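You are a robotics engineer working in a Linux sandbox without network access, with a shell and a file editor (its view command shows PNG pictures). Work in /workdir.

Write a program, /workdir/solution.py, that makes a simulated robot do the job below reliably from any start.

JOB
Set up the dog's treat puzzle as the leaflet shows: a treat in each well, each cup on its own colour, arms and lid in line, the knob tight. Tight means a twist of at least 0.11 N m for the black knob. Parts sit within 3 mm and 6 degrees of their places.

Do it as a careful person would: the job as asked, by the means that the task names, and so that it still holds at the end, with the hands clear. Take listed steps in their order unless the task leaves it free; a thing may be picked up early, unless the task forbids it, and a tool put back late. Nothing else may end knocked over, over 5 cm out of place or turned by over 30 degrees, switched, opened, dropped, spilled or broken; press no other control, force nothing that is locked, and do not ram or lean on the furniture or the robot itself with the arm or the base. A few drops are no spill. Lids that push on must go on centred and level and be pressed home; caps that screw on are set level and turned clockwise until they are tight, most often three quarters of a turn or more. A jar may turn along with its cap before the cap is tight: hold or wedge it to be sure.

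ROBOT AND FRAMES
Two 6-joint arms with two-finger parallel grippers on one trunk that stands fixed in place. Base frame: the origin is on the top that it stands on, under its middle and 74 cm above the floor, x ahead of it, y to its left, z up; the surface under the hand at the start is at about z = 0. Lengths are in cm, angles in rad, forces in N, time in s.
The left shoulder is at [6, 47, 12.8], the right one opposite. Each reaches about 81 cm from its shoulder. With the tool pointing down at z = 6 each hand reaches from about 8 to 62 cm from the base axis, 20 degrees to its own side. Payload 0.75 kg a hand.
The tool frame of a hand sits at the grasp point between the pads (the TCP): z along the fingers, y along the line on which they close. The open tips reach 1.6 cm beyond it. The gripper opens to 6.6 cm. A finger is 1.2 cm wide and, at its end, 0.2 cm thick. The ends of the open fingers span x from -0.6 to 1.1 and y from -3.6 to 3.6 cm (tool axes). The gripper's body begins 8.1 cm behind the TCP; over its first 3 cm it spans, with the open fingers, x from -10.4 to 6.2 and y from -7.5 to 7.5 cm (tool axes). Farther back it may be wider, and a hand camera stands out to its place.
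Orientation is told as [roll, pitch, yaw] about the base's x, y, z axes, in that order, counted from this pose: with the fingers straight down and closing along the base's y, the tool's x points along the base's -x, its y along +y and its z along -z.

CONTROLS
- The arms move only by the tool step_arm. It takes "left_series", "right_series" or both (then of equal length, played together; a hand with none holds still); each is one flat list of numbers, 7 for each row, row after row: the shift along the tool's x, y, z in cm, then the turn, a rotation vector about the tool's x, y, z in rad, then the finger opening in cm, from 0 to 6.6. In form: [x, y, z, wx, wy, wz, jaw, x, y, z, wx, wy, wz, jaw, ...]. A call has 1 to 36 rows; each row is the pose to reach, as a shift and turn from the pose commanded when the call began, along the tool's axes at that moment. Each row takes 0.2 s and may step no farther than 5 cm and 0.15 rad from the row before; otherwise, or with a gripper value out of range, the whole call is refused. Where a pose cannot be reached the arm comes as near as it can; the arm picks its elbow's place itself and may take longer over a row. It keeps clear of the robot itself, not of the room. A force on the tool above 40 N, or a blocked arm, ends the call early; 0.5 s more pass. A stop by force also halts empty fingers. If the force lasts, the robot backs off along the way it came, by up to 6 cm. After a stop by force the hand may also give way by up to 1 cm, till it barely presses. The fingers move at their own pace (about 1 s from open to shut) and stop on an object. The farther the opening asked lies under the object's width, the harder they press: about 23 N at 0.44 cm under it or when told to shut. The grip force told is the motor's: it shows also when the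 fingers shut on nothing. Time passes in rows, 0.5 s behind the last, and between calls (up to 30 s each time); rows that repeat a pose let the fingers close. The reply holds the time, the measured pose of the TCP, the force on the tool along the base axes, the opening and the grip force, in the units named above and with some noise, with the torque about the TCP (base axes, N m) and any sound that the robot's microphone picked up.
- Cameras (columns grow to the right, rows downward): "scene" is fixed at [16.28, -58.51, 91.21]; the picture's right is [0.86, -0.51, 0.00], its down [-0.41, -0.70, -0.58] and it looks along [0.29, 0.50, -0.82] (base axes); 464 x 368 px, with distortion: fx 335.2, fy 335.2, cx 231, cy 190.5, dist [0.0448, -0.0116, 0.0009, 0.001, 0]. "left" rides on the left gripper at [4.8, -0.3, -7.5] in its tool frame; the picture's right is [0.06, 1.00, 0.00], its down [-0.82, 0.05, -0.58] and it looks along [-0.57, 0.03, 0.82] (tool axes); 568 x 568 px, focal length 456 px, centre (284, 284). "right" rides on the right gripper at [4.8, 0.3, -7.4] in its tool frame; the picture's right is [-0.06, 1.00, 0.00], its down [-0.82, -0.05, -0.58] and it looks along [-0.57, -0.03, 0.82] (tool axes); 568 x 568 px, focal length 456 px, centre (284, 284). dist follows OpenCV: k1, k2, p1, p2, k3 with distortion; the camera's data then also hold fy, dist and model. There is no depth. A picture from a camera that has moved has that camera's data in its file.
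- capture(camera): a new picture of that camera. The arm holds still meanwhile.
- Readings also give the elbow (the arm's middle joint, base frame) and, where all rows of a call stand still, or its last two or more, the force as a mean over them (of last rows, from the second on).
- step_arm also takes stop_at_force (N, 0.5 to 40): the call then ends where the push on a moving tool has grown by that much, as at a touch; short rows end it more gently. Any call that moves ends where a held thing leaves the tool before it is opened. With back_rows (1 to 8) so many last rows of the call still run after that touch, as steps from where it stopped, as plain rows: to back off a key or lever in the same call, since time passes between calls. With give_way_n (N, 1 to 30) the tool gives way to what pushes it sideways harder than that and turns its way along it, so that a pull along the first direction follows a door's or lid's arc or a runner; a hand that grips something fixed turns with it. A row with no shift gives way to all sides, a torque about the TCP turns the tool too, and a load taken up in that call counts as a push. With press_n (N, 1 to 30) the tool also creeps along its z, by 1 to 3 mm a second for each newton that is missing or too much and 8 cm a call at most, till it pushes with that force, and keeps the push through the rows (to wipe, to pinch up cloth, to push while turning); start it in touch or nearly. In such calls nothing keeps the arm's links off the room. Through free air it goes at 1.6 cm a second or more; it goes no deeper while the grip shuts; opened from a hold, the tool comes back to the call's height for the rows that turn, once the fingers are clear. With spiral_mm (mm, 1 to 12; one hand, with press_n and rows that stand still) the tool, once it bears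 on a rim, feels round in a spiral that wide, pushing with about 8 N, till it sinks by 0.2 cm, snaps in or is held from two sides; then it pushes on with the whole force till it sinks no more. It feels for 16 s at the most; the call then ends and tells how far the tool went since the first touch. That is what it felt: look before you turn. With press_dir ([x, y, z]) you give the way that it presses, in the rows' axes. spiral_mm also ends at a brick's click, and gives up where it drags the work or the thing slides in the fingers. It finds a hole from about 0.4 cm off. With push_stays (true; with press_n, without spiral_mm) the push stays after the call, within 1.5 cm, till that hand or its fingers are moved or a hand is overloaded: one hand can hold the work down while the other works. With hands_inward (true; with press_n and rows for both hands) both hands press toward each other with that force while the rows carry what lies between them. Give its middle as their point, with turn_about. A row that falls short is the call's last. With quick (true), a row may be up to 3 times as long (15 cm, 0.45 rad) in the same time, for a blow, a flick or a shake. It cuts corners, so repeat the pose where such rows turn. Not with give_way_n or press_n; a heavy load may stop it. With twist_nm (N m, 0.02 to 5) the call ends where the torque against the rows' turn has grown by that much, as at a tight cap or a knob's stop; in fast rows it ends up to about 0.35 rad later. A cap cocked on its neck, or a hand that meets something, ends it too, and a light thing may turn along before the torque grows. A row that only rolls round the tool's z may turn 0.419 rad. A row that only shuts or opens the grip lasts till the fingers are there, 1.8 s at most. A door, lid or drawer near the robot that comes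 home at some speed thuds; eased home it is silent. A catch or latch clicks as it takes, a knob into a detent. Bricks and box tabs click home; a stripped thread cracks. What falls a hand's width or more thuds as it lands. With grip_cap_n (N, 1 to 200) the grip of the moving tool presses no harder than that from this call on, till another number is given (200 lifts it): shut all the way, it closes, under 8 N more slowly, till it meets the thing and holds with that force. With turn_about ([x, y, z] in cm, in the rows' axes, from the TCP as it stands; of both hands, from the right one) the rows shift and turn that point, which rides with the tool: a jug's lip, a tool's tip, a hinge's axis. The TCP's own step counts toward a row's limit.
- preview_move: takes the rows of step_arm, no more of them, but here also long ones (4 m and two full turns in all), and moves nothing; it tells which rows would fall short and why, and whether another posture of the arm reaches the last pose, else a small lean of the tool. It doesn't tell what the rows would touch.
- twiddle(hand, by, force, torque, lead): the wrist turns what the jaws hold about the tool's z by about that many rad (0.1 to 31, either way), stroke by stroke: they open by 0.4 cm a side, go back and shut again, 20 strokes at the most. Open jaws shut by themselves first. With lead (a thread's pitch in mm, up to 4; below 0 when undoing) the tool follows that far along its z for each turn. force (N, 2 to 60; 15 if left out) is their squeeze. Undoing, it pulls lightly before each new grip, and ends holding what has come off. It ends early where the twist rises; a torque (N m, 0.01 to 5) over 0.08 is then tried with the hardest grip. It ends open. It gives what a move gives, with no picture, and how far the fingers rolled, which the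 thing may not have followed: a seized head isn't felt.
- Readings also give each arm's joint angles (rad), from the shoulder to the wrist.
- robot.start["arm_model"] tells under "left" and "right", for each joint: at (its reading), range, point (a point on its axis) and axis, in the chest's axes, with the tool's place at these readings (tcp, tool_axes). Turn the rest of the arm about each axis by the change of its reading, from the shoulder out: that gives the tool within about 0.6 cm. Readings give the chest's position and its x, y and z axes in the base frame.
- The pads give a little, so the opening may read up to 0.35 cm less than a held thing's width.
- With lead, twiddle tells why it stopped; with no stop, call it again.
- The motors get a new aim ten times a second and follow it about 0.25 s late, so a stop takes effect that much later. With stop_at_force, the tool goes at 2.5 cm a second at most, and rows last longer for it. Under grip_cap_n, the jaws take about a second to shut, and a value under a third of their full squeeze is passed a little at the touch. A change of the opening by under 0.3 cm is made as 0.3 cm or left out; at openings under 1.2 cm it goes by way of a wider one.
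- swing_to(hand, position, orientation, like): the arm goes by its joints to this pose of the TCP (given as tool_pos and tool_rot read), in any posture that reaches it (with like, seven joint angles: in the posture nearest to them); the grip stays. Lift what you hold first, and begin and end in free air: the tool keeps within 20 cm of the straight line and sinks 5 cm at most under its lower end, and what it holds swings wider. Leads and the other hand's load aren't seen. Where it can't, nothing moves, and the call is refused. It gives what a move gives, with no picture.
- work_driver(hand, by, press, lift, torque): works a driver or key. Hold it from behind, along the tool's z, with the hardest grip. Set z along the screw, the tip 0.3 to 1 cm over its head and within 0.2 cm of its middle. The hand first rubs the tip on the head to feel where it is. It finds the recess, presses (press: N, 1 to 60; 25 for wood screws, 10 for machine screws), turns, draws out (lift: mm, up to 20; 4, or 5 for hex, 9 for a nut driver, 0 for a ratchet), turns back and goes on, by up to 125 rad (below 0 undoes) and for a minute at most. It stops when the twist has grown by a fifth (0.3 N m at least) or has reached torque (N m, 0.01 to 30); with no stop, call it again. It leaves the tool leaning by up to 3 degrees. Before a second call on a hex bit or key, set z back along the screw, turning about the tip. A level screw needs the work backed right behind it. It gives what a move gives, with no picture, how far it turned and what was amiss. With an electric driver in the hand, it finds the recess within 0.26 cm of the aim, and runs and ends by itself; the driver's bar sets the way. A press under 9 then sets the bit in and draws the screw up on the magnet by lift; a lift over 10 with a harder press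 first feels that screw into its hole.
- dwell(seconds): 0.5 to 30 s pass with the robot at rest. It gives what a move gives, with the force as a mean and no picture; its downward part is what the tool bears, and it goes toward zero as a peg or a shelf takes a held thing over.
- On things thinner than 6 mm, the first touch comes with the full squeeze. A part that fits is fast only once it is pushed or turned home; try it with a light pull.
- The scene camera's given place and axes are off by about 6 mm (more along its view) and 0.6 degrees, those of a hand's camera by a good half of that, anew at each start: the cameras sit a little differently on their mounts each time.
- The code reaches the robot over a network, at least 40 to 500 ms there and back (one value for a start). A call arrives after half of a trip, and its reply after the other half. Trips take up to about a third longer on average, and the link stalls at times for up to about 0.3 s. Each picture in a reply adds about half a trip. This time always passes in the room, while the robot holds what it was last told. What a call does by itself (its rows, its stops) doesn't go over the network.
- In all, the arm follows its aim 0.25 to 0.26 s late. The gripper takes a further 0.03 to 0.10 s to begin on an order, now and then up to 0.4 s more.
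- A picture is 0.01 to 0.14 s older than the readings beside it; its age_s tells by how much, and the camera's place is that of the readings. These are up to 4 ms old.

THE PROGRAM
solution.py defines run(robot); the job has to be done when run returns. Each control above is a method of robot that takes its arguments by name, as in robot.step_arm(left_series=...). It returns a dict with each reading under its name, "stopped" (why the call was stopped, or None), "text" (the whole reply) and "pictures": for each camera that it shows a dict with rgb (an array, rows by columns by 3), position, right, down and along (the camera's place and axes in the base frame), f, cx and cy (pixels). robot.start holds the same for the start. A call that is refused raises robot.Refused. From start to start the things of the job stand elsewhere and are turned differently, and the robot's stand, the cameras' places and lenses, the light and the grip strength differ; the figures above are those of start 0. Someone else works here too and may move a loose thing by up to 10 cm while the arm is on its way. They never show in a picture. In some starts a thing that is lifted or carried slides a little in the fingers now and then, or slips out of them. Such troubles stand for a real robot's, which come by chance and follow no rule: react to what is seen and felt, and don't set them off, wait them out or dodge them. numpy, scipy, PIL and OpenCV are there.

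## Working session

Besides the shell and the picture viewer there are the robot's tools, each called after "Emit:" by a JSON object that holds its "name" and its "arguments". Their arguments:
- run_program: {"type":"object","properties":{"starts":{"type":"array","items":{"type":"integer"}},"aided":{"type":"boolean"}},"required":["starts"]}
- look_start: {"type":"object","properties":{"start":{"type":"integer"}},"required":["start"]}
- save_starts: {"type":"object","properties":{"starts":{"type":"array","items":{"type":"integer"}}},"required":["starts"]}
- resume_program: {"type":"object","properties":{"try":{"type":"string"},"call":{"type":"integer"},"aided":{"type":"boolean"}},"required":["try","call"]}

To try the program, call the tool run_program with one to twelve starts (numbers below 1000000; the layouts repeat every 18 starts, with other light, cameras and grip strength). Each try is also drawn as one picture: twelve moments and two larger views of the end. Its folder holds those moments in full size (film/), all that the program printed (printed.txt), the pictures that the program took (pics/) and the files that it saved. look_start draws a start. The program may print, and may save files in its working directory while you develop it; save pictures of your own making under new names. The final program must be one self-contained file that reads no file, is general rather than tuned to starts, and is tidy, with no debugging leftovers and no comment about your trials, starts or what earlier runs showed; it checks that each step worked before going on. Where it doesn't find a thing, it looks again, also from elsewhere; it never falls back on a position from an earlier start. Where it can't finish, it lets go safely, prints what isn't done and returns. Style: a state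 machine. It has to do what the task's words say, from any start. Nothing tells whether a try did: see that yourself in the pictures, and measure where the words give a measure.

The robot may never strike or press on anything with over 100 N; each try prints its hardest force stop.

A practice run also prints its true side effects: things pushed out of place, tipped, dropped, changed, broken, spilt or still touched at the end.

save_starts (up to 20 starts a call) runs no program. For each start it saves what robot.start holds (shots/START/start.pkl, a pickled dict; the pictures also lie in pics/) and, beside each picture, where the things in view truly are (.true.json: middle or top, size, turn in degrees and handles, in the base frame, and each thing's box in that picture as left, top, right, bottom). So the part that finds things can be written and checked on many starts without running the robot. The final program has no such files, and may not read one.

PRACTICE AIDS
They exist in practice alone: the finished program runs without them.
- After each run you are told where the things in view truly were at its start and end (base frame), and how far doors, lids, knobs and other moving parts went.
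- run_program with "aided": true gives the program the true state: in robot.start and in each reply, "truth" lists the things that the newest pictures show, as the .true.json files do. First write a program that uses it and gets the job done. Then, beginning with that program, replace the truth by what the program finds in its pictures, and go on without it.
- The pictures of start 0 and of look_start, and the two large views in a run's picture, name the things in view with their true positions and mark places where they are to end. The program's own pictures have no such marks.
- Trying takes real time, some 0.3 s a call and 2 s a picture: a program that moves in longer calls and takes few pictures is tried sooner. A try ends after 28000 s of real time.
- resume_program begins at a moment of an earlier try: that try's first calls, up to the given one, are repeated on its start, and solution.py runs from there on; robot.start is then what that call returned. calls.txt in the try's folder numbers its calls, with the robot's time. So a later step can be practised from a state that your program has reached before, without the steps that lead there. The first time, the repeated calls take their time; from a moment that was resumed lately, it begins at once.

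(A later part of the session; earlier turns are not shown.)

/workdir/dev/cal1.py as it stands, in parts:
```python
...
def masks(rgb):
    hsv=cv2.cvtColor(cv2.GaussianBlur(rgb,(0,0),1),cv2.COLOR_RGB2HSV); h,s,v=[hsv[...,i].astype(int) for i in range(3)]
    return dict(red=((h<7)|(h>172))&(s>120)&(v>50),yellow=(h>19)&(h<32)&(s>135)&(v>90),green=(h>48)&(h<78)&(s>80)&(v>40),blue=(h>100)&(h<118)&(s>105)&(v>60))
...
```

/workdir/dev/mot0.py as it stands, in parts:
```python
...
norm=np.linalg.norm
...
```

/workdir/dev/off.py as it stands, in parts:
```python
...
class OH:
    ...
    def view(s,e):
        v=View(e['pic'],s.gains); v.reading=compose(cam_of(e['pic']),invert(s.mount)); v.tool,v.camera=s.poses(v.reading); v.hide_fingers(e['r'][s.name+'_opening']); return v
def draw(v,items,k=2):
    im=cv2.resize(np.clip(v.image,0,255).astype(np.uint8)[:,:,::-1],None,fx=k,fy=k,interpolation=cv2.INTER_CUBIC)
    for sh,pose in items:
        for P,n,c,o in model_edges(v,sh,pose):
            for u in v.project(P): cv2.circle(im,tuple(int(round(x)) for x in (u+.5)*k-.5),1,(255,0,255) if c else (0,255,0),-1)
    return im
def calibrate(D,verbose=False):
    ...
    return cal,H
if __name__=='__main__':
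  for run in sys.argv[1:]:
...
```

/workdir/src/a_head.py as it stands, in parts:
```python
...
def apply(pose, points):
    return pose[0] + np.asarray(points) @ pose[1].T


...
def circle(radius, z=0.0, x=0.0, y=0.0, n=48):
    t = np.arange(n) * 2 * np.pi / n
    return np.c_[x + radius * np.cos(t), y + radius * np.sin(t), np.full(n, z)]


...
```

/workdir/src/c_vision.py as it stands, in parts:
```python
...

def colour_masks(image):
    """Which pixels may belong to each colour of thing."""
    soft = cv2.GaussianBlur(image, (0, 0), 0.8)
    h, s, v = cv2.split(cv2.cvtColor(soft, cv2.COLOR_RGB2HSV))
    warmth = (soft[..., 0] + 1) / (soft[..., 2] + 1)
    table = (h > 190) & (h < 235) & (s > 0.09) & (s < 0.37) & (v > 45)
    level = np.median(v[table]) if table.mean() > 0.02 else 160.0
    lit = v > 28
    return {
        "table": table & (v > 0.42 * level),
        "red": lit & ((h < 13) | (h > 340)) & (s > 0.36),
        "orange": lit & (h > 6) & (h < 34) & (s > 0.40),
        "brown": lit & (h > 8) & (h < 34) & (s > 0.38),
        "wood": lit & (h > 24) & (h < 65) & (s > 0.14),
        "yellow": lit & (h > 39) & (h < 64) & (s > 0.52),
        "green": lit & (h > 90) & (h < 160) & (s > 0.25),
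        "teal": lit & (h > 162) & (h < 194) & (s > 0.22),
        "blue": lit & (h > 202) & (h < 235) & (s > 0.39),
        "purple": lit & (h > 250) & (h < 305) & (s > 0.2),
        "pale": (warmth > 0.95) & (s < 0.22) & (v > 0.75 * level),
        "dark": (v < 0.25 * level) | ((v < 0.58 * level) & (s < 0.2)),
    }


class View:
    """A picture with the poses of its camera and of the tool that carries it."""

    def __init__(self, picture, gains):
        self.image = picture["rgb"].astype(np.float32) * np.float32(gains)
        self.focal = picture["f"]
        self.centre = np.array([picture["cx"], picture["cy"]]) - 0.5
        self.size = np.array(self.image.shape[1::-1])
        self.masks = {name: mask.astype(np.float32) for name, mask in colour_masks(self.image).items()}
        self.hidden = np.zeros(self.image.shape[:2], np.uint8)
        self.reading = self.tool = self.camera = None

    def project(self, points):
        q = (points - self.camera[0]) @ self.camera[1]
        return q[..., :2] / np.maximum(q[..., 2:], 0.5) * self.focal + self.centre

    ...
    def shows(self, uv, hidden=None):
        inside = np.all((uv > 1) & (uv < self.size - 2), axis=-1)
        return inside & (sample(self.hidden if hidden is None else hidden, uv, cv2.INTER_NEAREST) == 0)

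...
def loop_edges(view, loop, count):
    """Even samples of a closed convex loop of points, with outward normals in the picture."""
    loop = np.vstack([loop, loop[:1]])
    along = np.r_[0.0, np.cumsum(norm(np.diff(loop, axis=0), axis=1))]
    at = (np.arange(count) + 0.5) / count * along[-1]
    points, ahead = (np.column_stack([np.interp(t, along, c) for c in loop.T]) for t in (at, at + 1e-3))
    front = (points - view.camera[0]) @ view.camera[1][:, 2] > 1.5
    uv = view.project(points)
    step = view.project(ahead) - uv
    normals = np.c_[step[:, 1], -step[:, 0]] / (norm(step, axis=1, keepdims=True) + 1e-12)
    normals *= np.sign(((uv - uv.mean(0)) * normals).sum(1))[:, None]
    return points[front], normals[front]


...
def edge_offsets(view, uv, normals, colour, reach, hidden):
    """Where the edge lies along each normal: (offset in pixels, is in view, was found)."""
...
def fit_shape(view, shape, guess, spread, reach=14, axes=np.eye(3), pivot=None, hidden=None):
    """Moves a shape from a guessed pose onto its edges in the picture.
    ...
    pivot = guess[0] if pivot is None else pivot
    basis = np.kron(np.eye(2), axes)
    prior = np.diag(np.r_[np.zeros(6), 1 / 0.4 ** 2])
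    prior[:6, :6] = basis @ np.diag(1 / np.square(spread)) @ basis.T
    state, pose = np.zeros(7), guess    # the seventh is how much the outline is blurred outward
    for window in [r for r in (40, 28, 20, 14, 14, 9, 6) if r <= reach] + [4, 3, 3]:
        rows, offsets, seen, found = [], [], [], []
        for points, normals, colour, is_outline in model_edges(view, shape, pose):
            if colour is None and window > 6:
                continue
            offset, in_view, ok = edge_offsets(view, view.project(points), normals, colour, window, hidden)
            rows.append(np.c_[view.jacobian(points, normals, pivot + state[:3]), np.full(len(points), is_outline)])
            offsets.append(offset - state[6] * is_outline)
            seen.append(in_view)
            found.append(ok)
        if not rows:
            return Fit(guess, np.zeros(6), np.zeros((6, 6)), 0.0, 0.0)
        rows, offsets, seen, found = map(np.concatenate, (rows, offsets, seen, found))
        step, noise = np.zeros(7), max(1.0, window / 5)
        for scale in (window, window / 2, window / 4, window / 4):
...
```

View /workdir/dev/v.png

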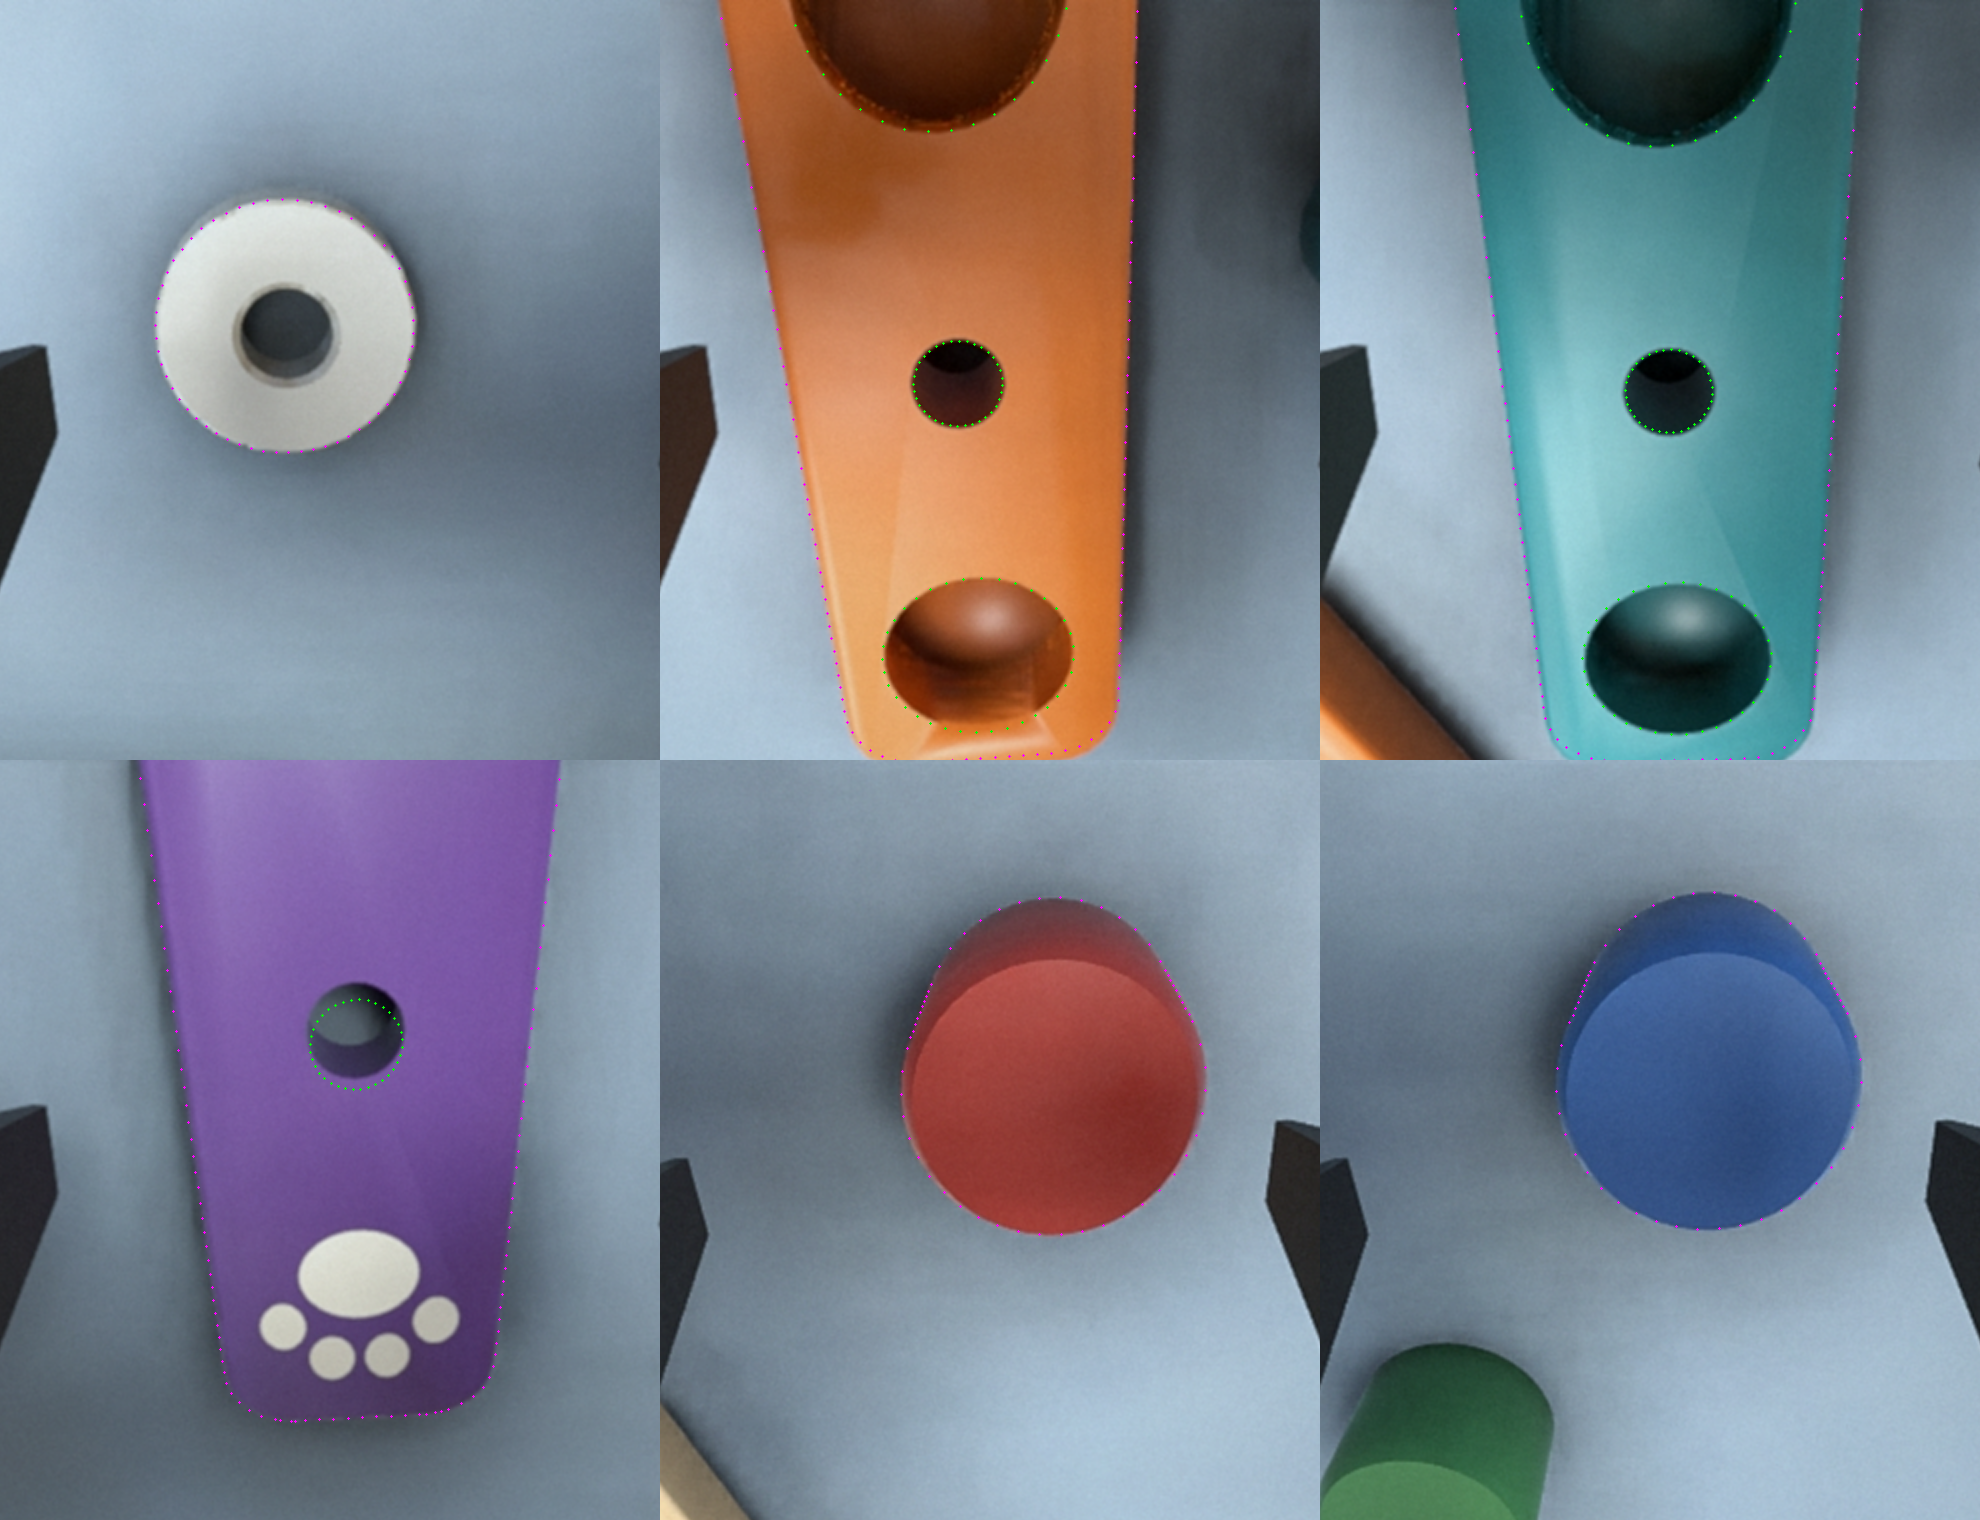

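```bash
cd /workdir && cat > dev/ob.py <<'E'
import sys; sys.argv=sys.argv[:1]+sys.argv[1:]
exec(open('/workdir/dev/off.py').read().split("if __name__")[0])
D=pickle.load(open(f'runs/{sys.argv[1]}/log.pkl','rb')); cal,H=calibrate(D)
ims=[]
for e in [e for e in D['log'] if e['tag']=='board'][:6]:
    v=H[e['hand']].view(e); f=fit_shape(v,SHAPES['board'],cal.board,[1,1,1,.03,.03,.05],14,pivot=v.tool[0])
    im=draw(v,[(SHAPES['board'],f.pose)],1); cv2.putText(im,'%.2f'%f.match,(10,30),0,1,(0,0,255),2)
    m=np.zeros_like(im)
    for n,c in dict(wood=(120,180,220),yellow=(0,255,255),red=(0,0,255),green=(0,200,0),blue=(255,0,0)).items(): m[v.masks[n]>0]=c
    ims.append(np.vstack([im,m]))
cv2.imwrite('dev/v.png',np.hstack(ims[:4]))
E
python3 dev/ob.py 006_start18
```

```text
(no output)
```

View /workdir/dev/v.png

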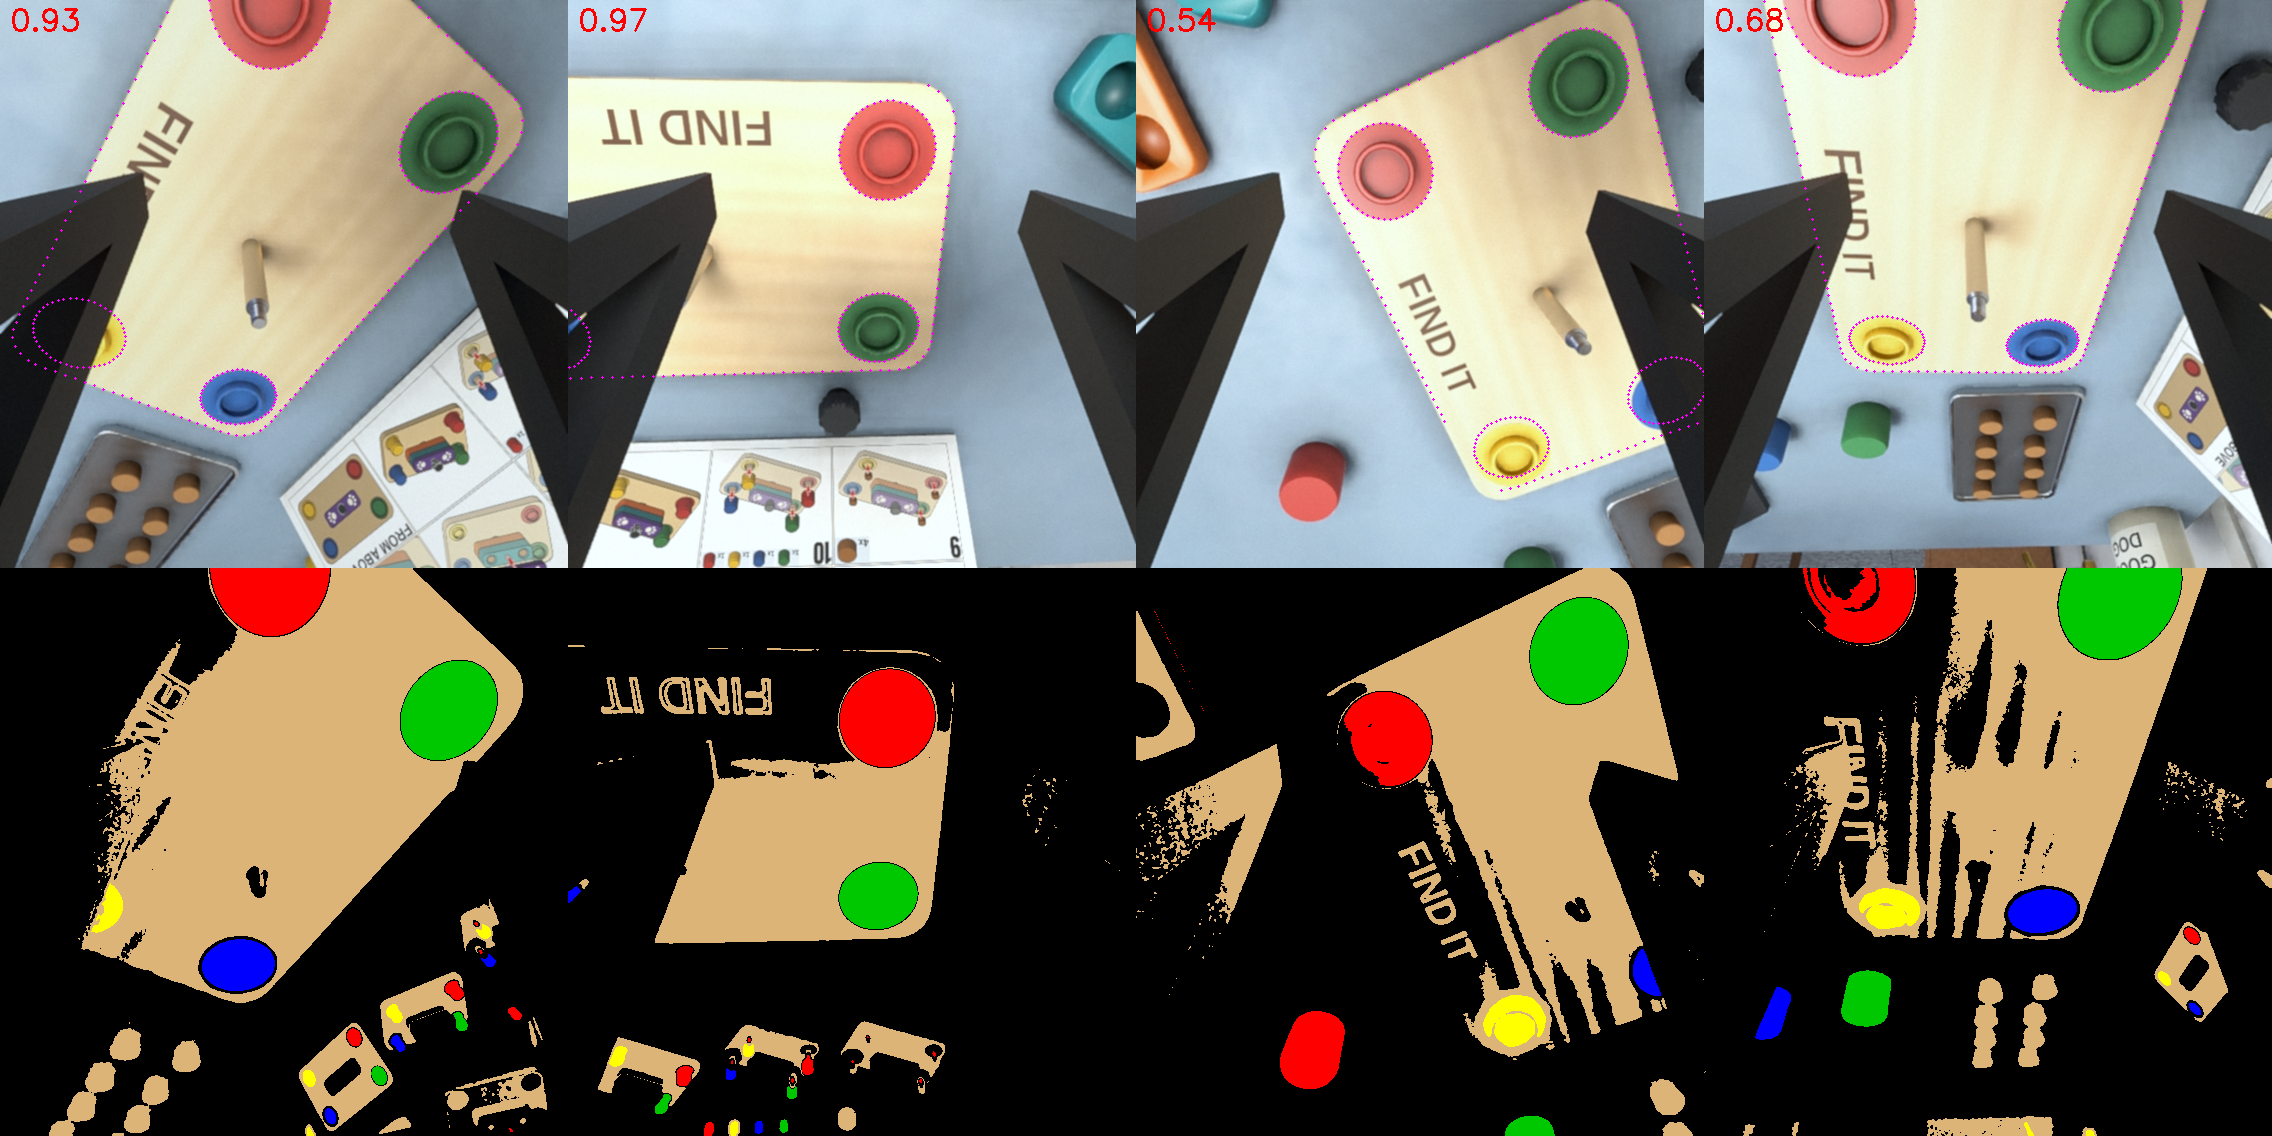

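```bash
cd /workdir && cat > dev/px.py <<'E'
exec(open('/workdir/dev/off.py').read().split("if __name__")[0])
D=pickle.load(open('runs/006_start18/log.pkl','rb'))
B=[e for e in D['log'] if e['tag']=='board']
for k,pts in ((2,[(1385,180),(1350,200),(1400,260),(1490,480),(1485,435),(1515,455),(1550,180),(1250,300),(1310,495)]),(3,[(1850,15),(1810,40),(1860,340),(1886,343),(1830,110),(2000,200),(2100,130),(1760,100)])):
    im=cv2.GaussianBlur(B[k]['pic']['rgb'],(0,0),1)
    print([tuple(int(c) for c in im[y,x-568*k]) for x,y in pts])
ims=[]
for s in range(18):
    S=pickle.load(open(f'shots/{s}/start.pkl','rb'))
    ims.append(cv2.resize(np.hstack([S['pictures'][h]['rgb'] for h in ('left','right')])[:,:,::-1],None,fx=.42,fy=.42,interpolation=cv2.INTER_AREA))
cv2.imwrite('dev/v.png',np.vstack([np.hstack(ims[i:i+3]) for i in range(0,18,3)]))
E
python3 dev/px.py
```

```text
[(243, 144, 135), (251, 174, 163), (254, 254, 224), (250, 246, 162), (251, 244, 164), (252, 237, 111), (223, 192, 149), (68, 63, 58), (241, 107, 95)]
[(245, 157, 148), (249, 163, 154), (249, 228, 104), (248, 231, 105), (251, 251, 221), (250, 240, 198), (247, 228, 182), (187, 202, 213)]
```

View /workdir/dev/v.png

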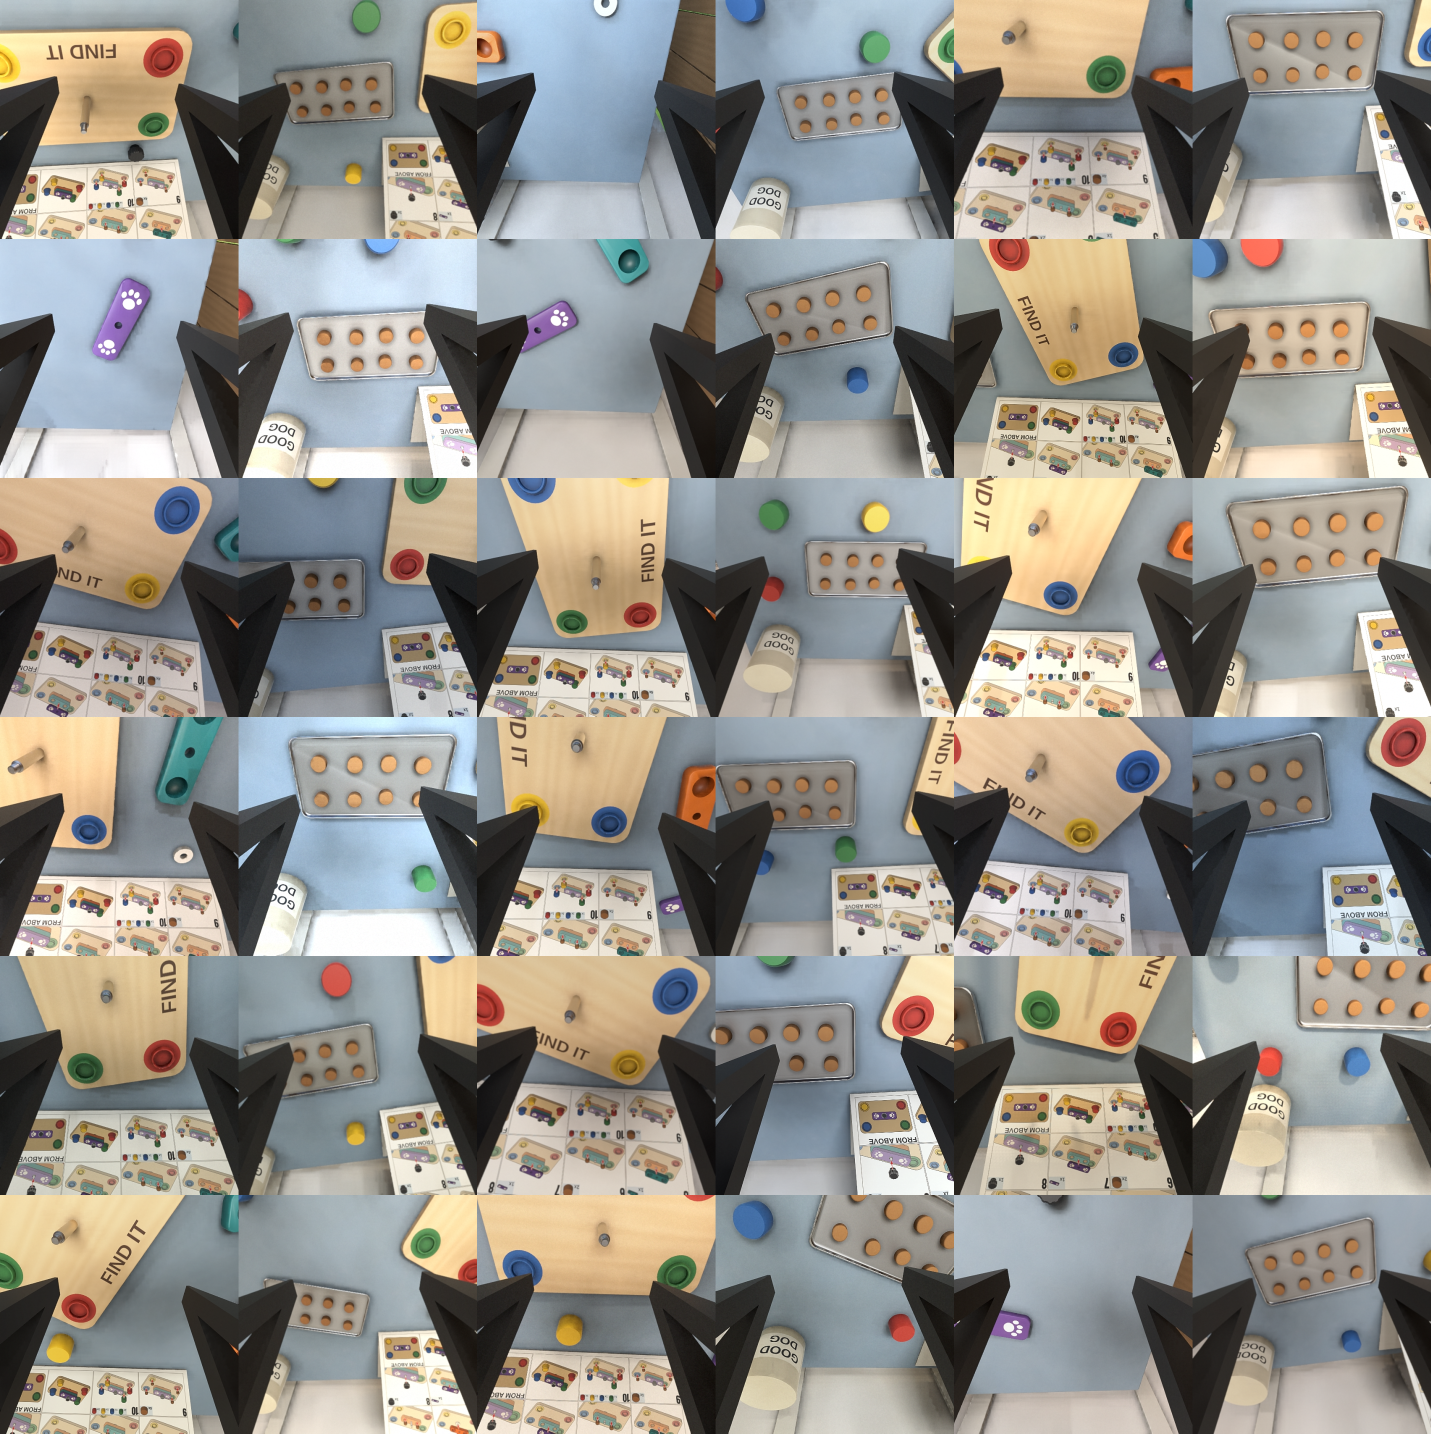

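```bash
cd /workdir && cat > dev/lay.py <<'E'
import json,glob,numpy as np,pickle
def truth(s):
    T={}
    for f in glob.glob(f'/workdir/shots/{s}/pics/*.true.json'):
        d=json.load(open(f)); L=d if isinstance(d,list) else d.get('things',d)
        for t in L: T[t['name']]=t
    return T
if __name__=='__main__':
  for s in range(18):
    T=truth(s); S=pickle.load(open(f'shots/{s}/start.pkl','rb'))
    sh=[np.array(S['arm_model'][h]['point'][1])[:2]+S['chest position'][:2] for h in ('left','right')]
    b=T.get('puzzle board')
    if s==0: print(list(T), sh)
    print(s,b and (b['centre'][:2],b['yaw'],[round(float(np.linalg.norm(b['centre'][:2]-x))) for x in sh]),[(n[:7],t['centre'],t['size'],t['yaw'],t.get('tilt')) for n,t in T.items() if not any(k in n for k in ('treat ','cup','arm','lid','spacer','board'))], sh[0].round(0))
E
python3 dev/lay.py; ls shots/0/pics
```

```text
['puzzle board', 'red puzzle cup', 'yellow puzzle cup', 'blue puzzle cup', 'green puzzle cup', 'white spacer', 'orange puzzle arm', 'teal puzzle arm', 'purple puzzle lid', 'round dog treat'] [array([ 6.02, 46.99]), array([  6.02, -47.01])]
0 ([39.9, -3.3], -89.0, [61, 55]) [('round d', [49.4, -38.7, 1.2], [2.4, 2.4, 1.6], -87.0, 0)] [ 6. 47.]
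1 ([31.6, -3.6], 136.0, [57, 50]) [('round d', [49.0, -38.7, 1.2], [2.4, 2.4, 1.6], -90.0, 0)] [ 6. 47.]
2 ([35.0, 0.0], -90.0, [55, 55]) [('round d', [45.9, -40.8, 1.2], [2.4, 2.4, 1.6], -90.0, 0)] [ 6. 47.]
3 ([34.5, -8.6], 12.0, [62, 48]) [('round d', [50.5, -39.4, 1.2], [2.4, 2.4, 1.6], -89.0, 0)] [ 6. 47.]
4 ([34.2, -3.1], 5.0, [58, 52]) [('round d', [45.9, -38.1, 1.2], [2.4, 2.4, 1.6], -82.0, 0)] [ 6. 47.]
5 ([35.0, 7.5], 20.0, [49, 62]) [('round d', [50.9, -30.8, 1.2], [2.4, 2.4, 1.6], -90.0, 0)] [ 6. 47.]
6 ([36.6, 3.8], 80.0, [53, 59]) [('round d', [46.9, -37.3, 1.2], [2.4, 2.4, 1.6], -96.0, 0)] [ 6. 47.]
7 ([35.2, -0.3], -169.0, [56, 55]) [('round d', [51.0, -35.2, 1.2], [2.4, 2.4, 1.6], -90.0, 0)] [ 6. 47.]
8 ([34.4, 6.3], -18.0, [50, 60]) [('round d', [46.2, -28.2, 1.2], [2.4, 2.4, 1.6], -89.0, 0)] [ 6. 47.]
9 ([29.7, -10.3], 0.0, [62, 44]) [('round d', [47.0, -39.6, 1.2], [2.4, 2.4, 1.6], -93.0, 0)] [ 6. 47.]
10 ([32.5, 5.1], -6.0, [50, 58]) [('round d', [41.8, -31.3, 1.2], [2.4, 2.4, 1.6], -90.0, 0)] [ 6. 47.]
11 ([35.6, 5.5], 60.0, [51, 60]) [('round d', [44.7, -32.0, 1.2], [2.4, 2.4, 1.6], -83.0, 0)] [ 6. 47.]
12 ([34.2, 5.2], -168.0, [50, 59]) [('round d', [46.2, -28.7, 1.2], [2.4, 2.4, 1.6], -86.0, 0)] [ 6. 47.]
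13 ([36.8, 1.0], 69.0, [55, 57]) [('round d', [46.0, -35.2, 1.2], [2.4, 2.4, 1.6], -90.0, 0)] [ 6. 47.]
14 ([27.9, 9.5], 165.0, [43, 61]) [('round d', [43.0, -25.3, 1.2], [2.4, 2.4, 1.6], -94.0, 0)] [ 6. 47.]
15 ([28.1, -5.9], 149.0, [57, 47]) [('round d', [51.1, -50.3, 1.2], [2.4, 2.4, 1.6], -103.0, 0), ('black k', [28.8, 35.9, 1.4], [3.4, 3.4, 2.8], -104.0, 0)] [ 6. 47.]
16 ([28.2, 2.3], -88.0, [50, 54]) [('round d', [42.2, -35.4, 1.2], [2.4, 2.4, 1.6], -112.0, 0)] [ 6. 47.]
17 ([20.4, -2.2], 76.0, [51, 47]) [('round d', [47.0, -36.7, 1.2], [2.4, 2.4, 1.6], -86.0, 0)] [ 6. 47.]
000_left.json
000_left.png
000_left.true.json
000_right.json
000_right.png
000_right.true.json
000_scene.json
000_scene.png
000_scene.true.json
```

```bash
cd /workdir && python3 - <<'E'
import re
s=open('src/c_vision.py').read()
a=s.index('def colour_masks'); b=s.index('class View')
s=s[:a]+'''def colour_masks(image):
    """Which pixels may belong to each colour of thing; glare makes all of them paler."""
    soft = cv2.GaussianBlur(image, (0, 0), 0.8)
    h, s, v = cv2.split(cv2.cvtColor(soft, cv2.COLOR_RGB2HSV))
    warmth = (soft[..., 0] + 1) / (soft[..., 2] + 1)
    table = (h > 185) & (h < 240) & (warmth < 0.94) & (s < 0.37) & (v > 45)
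    level = np.median(v[table]) if table.mean() > 0.02 else 0.7 * np.percentile(v, 80)
    lit = v > 28
    return {
        "table": table & (v > 0.42 * level),
        "red": lit & ((h < 15) | (h > 340)) & (s > np.where(v > 200, 0.22, 0.36)),
        "orange": lit & (h > 6) & (h < 36) & (s > 0.30),
        "brown": lit & (h > 8) & (h < 36) & (s > 0.33),
        "wood": ((h > 22) & (h < 70) & (s > 0.14) & (v > 0.4 * level)) | ((warmth > 0.99) & (s < 0.2) & (v > 200)),
        "yellow": lit & (h > 39) & (h < 68) & (s > np.interp(h, [42, 50, 57], [0.55, 0.38, 0.27])),
        "green": lit & (h > 90) & (h < 160) & (s > 0.2),
        "teal": lit & (h > 160) & (h < 194) & (s > 0.2),
        "blue": lit & (h > 202) & (h < 235) & (s > 0.39),
        "purple": lit & (h > 250) & (h < 305) & (s > 0.17),
        "pale": (warmth > 0.95) & (s < 0.22) & (v > 0.75 * level),
        "dark": (v < 0.25 * level) | ((v < 0.58 * level) & (s < 0.2)),
    }


'''+s[b:]
s=s.replace('''self.image = picture["rgb"].astype(np.float32) * np.float32(gains)''','''self.image = np.minimum(picture["rgb"] * gains, 255 * gains.min()).astype(np.float32)''')
s=s.replace('''            if colour is None and window > 6:
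                continue
            offset, in_view, ok = edge_offsets(view, view.project(points), normals, colour, window, hidden)
''','''            uv = view.project(points)
            if colour is None and window > max(6, 0.3 * np.ptp(uv, axis=0).min()):
                continue
            offset, in_view, ok = edge_offsets(view, uv, normals, colour, window, hidden)
''')
open('src/c_vision.py','w').write(s)
E
for r in 006_start18 006_start20; do python3 dev/off.py $r 2>&1 | grep -v "none None"; done
```

```text
left [0.96 1.   1.03] shift [-0.35 -0.32  0.15] 4 [0. 0. 0.]
right [0.97 1.   1.03] shift [ 0.06 -0.09 -0.54] 5 [0.   0.   0.01]
board left seen 0.66 match 1.00 [ 0.  0. -0.] [-0.02  0.01 -0.  ] [41.22 -1.88] -85.8
board left seen 0.52 match 1.00 [-0.13  0.1  -0.15] [-0.14 -0.38 -0.07] [41.02 -2.01] -88.1
board left seen 0.79 match 1.00 [-0.01 -0.02  0.  ] [ 0.   -0.03  0.06] [40.94 -2.07] -88.0
board left seen 0.77 match 1.00 [-0.    0.01 -0.  ] [ 0.08  0.03 -0.03] [40.97 -2.14] -88.1
board left seen 0.57 match 1.00 [-0.02 -0.05  0.09] [ 0.01 -0.   -0.01] [40.9  -2.11] -88.2
board right seen 0.59 match 0.98 [-0.01 -0.01 -0.01] [ 0.04 -0.03  0.01] [39.74 -3.11] -89.5
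board right seen 0.76 match 0.94 [-0.04  0.04 -0.01] [-0.07 -0.09  0.03] [39.79 -3.19] -89.4
board right seen 0.60 match 1.00 [-0.02 -0.13 -0.  ] [ 0.29 -0.08  0.03] [39.76 -3.23] -89.4
board right seen 0.60 match 1.00 [-0.03 -0.   -0.  ] [ 0.01 -0.1  -0.02] [39.75 -3.25] -89.4
board right seen 0.78 match 0.97 [-0.   -0.    0.02] [ 0.01  0.02 -0.04] [39.74 -3.25] -89.5
survey left seen 0.49 match 1.00 [-0.09 -0.1  -0.29] [-0.21 -0.25  0.21] [39.73 -3.25] -89.5
survey left seen 0.63 match 0.99 [ 0.17 -0.01 -0.33] [-0.47 -0.21 -0.08] [39.66 -3.25] -89.4
survey right seen 0.89 match 1.00 [-0.03  0.04 -0.1 ] [ 0.06 -0.14 -0.05] [39.57 -3.25] -89.5
survey right seen 0.57 match 1.00 [-0.02  0.09 -0.07] [-0.11 -0.12  0.02] [39.55 -3.26] -89.6
{'name': 'puzzle board', 'centre': [39.9, -3.3, 5.2], 'size': [31.0, 20.0, 10.3], 'yaw': -89.0, 'tilt': 0, 'foot_top_z': [0.0, 10.3]}
[-1.64  0.15  0.29  4.77  0.99  2.44  0.14 -0.04] [-0.   -0.23  0.    0.02 -0.04  0.01] [-0.23  0.16  0.25]
[ 0.56  0.05 -0.18 -2.69  1.44  0.97  0.03  0.04] [ 0.    0.22 -0.    0.04  0.05  0.02] [-0.09  0.08 -0.32]
spacer 1 err [-0.52  0.1 ] dz 0.06 yaw 0.0 seen 1.00 match 1.00
spacer 1 err [-0.52  0.08] dz 0.15 yaw 0.0 seen 1.00 match 1.00
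orange arm 1 err [-0.42  0.01] dz 0.13 yaw -0.0 seen 0.78 match 0.87
orange arm 1 err [-0.46 -0.25] dz 0.08 yaw 0.0 seen 0.77 match 0.66
teal arm NONE
teal arm 1 err [-0.53  0.01] dz -0.06 yaw -0.7 seen 0.75 match 0.90
lid 1 err [-0.62 -0.06] dz 0.10 yaw -0.5 seen 0.74 match 0.85
lid 1 err [-0.62 -0.15] dz 0.23 yaw -0.5 seen 0.69 match 0.93
red cup 1 err [-0.33  0.22] dz -0.46 yaw 0.0 seen 1.00 match 0.82
red cup 1 err [-0.22  0.16] dz -0.45 yaw -0.0 seen 0.95 match 0.93
yellow cup 1 err [-0.25 -0.11] dz -0.13 yaw 0.0 seen 0.95 match 0.96
yellow cup 1 err [-0.21 -0.31] dz -0.29 yaw -0.0 seen 0.78 match 1.00
green cup 1 err [-0.29  0.06] dz -0.39 yaw -0.0 seen 1.00 match 0.82
green cup 1 err [-0.22 -0.08] dz -0.39 yaw 0.0 seen 1.00 match 0.95
treat 3 err [-0.3  -0.01] dz -0.27 yaw -0.0 seen 1.00 match 1.00
treat 6 err [-0.27 -0.15] dz -0.34 yaw 0.0 seen 1.00 match 1.00
treat 4 err [-0.23  0.03] dz -0.29 yaw 0.0 seen 1.00 match 1.00
treat 8 err [-0.19 -0.12] dz -0.34 yaw 0.0 seen 1.00 match 1.00
blue cup 1 err [-0.27  0.19] dz -0.38 yaw -0.0 seen 1.00 match 1.00
blue cup 1 err [-0.22  0.12] dz -0.36 yaw 0.0 seen 0.87 match 1.00
left [1.   1.   0.99] shift [-0.32  0.12 -0.13] 3 [0.03 0.01 0.03]
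right [0.97 1.01 1.02] shift [0.23 0.02 0.32] 5 [0. 0. 0.]
board left seen 0.70 match 1.00 [-0.  0. -0.] [-0.01 -0.01 -0.  ] [34.7   0.22] -90.1
board left seen 0.63 match 1.00 [-0.   -0.01 -0.  ] [ 0.03 -0.02  0.01] [34.68  0.16] -90.2
board left seen 0.70 match 1.00 [-0.02  0.03 -0.02] [-0.09 -0.05  0.03] [34.7   0.23] -89.8
board left seen 0.76 match 0.96 [-0.02  0.01  0.  ] [ 0.03  0.02 -0.03] [34.72  0.19] -89.8
board left seen 0.57 match 1.00 [-0.   -0.03  0.03] [ 0.   -0.04  0.04] [34.71  0.2 ] -89.8
board right seen 0.70 match 1.00 [-0.01  0.01 -0.  ] [-0.01 -0.03 -0.01] [34.65  0.34] -89.8
board right seen 0.66 match 0.88 [ 0.01  0.02 -0.  ] [-0.05  0.01  0.01] [34.75  0.36] -89.7
board right seen 0.72 match 1.00 [-0.06  0.03  0.  ] [-0.01 -0.09 -0.01] [34.65  0.35] -89.8
board right seen 0.64 match 1.00 [-0.03 -0.01 -0.02] [ 0.   -0.08 -0.03] [34.64  0.38] -89.9
board right seen 0.74 match 1.00 [ 0.04 -0.    0.04] [-0.02 -0.    0.03] [34.63  0.35] -89.9
survey left seen 0.77 match 0.99 [-0.01  0.01 -0.02] [ 0.   -0.05 -0.01] [34.67  0.35] -89.9
survey left seen 0.63 match 0.98 [ 0.06 -0.03 -0.01] [-0.14 -0.02 -0.05] [34.64  0.37] -89.9
survey right seen 0.83 match 0.99 [-0.05  0.03 -0.07] [ 0.06 -0.15 -0.03] [34.57  0.37] -90.0
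survey right seen 0.49 match 1.00 [ 0.01 -0.01 -0.31] [ 0.11 -0.21  0.09] [34.58  0.38] -89.9
{'name': 'puzzle board', 'centre': [35.0, 0.0, 5.2], 'size': [31.0, 20.0, 10.3], 'yaw': -90.0, 'tilt': 0, 'foot_top_z': [0.0, 10.3]}
[-0.07  0.08  0.26  0.83  1.51  0.1   0.08 -0.15] [-0.04  0.18 -0.   -0.    0.02  0.  ] [-0.04  0.27 -0.09]
[-1.01 -0.14 -0.18  3.79  1.42 -2.09 -0.02 -0.08] [ 0.04 -0.18  0.   -0.03  0.02  0.  ] [-0.08 -0.14 -0.19]
spacer 1 err [-0.7   0.48] dz 0.04 yaw 0.0 seen 1.00 match 0.92
spacer 1 err [-0.76  0.42] dz 0.08 yaw 0.0 seen 1.00 match 0.73
orange arm 1 err [-0.59  0.43] dz -0.09 yaw -0.1 seen 0.77 match 0.81
orange arm 1 err [-0.54  0.38] dz -0.13 yaw -0.1 seen 0.70 match 0.89
teal arm 1 err [-0.64  0.26] dz 0.16 yaw -0.2 seen 0.52 match 0.70
teal arm 1 err [-0.61  0.26] dz 0.11 yaw -0.2 seen 0.60 match 0.80
lid 1 err [-0.67  0.34] dz 0.41 yaw -0.3 seen 0.76 match 0.80
lid 1 err [-0.68  0.27] dz 0.39 yaw -0.3 seen 0.72 match 0.80
red cup 1 err [-0.02  0.24] dz -0.16 yaw 0.0 seen 1.00 match 0.98
red cup 1 err [-0.1   0.18] dz -0.19 yaw -0.0 seen 1.00 match 1.00
yellow cup 1 err [-0.39  0.46] dz -0.40 yaw 0.0 seen 1.00 match 0.95
yellow cup 1 err [-0.3  0.4] dz -0.41 yaw -0.0 seen 1.00 match 0.98
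blue cup 1 err [-0.23  0.38] dz -0.36 yaw -0.0 seen 1.00 match 1.00
blue cup 1 err [-0.18  0.3 ] dz -0.39 yaw -0.0 seen 1.00 match 1.00
green cup 1 err [-0.19  0.38] dz -0.33 yaw -0.0 seen 1.00 match 1.00
green cup 1 err [-0.18  0.33] dz -0.33 yaw 0.0 seen 1.00 match 1.00
treat 3 err [-0.18  0.42] dz -0.20 yaw -0.0 seen 1.00 match 1.00
treat 5 err [-0.16  0.34] dz -0.29 yaw 0.0 seen 1.00 match 1.00
treat 5 err [-0.13  0.37] dz -0.19 yaw -0.0 seen 1.00 match 1.00
treat 5 err [-0.15  0.27] dz -0.27 yaw 0.0 seen 1.00 match 1.00
```

```bash
cd /workdir && cat > dev/ob.py <<'E'
exec(open('/workdir/dev/off.py').read().split("if __name__")[0])
def zoom(v,centre,loops,half=45,k=6):
    c=v.project(np.array(centre)).round().astype(int); M=np.float32([[k,0,(half-c[0])*k],[0,k,(half-c[1])*k]])
    im=cv2.warpAffine(np.clip(v.image,0,255).astype(np.uint8)[:,:,::-1],M,(2*half*k,2*half*k),flags=cv2.INTER_CUBIC)
    for P,col in loops:
        for u in v.project(P): cv2.circle(im,tuple(int(round(x)) for x in M[:,:2]@u+M[:,2]),1,col,-1)
    return im
if __name__=='__main__':
  D=pickle.load(open(f'runs/006_start20/log.pkl','rb')); cal,H=calibrate(D)
  ims=[];ims2=[];ims3=[]
  for e in [e for e in D['log'] if e['tag'] in('board','survey')]:
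    v=H[e['hand']].view(e); f=fit_shape(v,SHAPES['board'],cal.board,[1,1,1,.03,.03,.05],14,pivot=v.tool[0])
    if f.match<.9 or f.seen<.5: continue
    B=f.pose; top=apply(B,[0,0,8.8]); ang=np.degrees(np.arccos((v.camera[0]-top)[2]/norm(v.camera[0]-top)))
    if v.shows(v.project(top)[None])[0]:
        ims.append((ang,zoom(v,top,[(apply(B,circle(.4,10.3,n=16)),(0,0,255)),(apply(B,circle(.55,9.0,n=16)),(0,255,0)),(apply(B,circle(.55,8.0,n=16)),(255,0,0))],30,8)))
    for x,y in SPOTS.values():
        p=apply(B,[x,y,2.3]); ang=np.degrees(np.arccos((v.camera[0]-p)[2]/norm(v.camera[0]-p)))
        if v.shows(v.project(apply(B,circle(3,2.3,x,y)))).all(): ims2.append((ang-norm(v.camera[0]-p),zoom(v,p,[(apply(B,circle(1.6,3.0,x,y,24)),(0,0,0)),(apply(B,circle(1.9,3.0,x,y,24)),(255,255,255))],48,5)))
    for x,y in ((15.5,0),(-15.5,0),(0,10),(0,-10)):
        p=apply(B,[x,y,1]); n=B[1]@[np.sign(x),np.sign(y),0]; w=(v.camera[0]-p)@n/norm(v.camera[0]-p)
        if v.shows(v.project(p)[None])[0]:
            t=np.linspace(-3,3,15)[:,None]*[y!=0,x!=0,0]
            ims3.append((w,zoom(v,p,[(apply(B,t+[x,y,0]),(0,0,255)),(apply(B,t+[x,y,2.3]),(255,0,0))],30,8)))
  R=[[i for a,i in sorted(L,key=lambda t:-t[0])[:4]] for L in (ims,ims2,ims3)]
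  cv2.imwrite('dev/v.png',np.vstack([np.hstack(r) for r in R]))
E
python3 dev/ob.py
```

```text
(no output)
```

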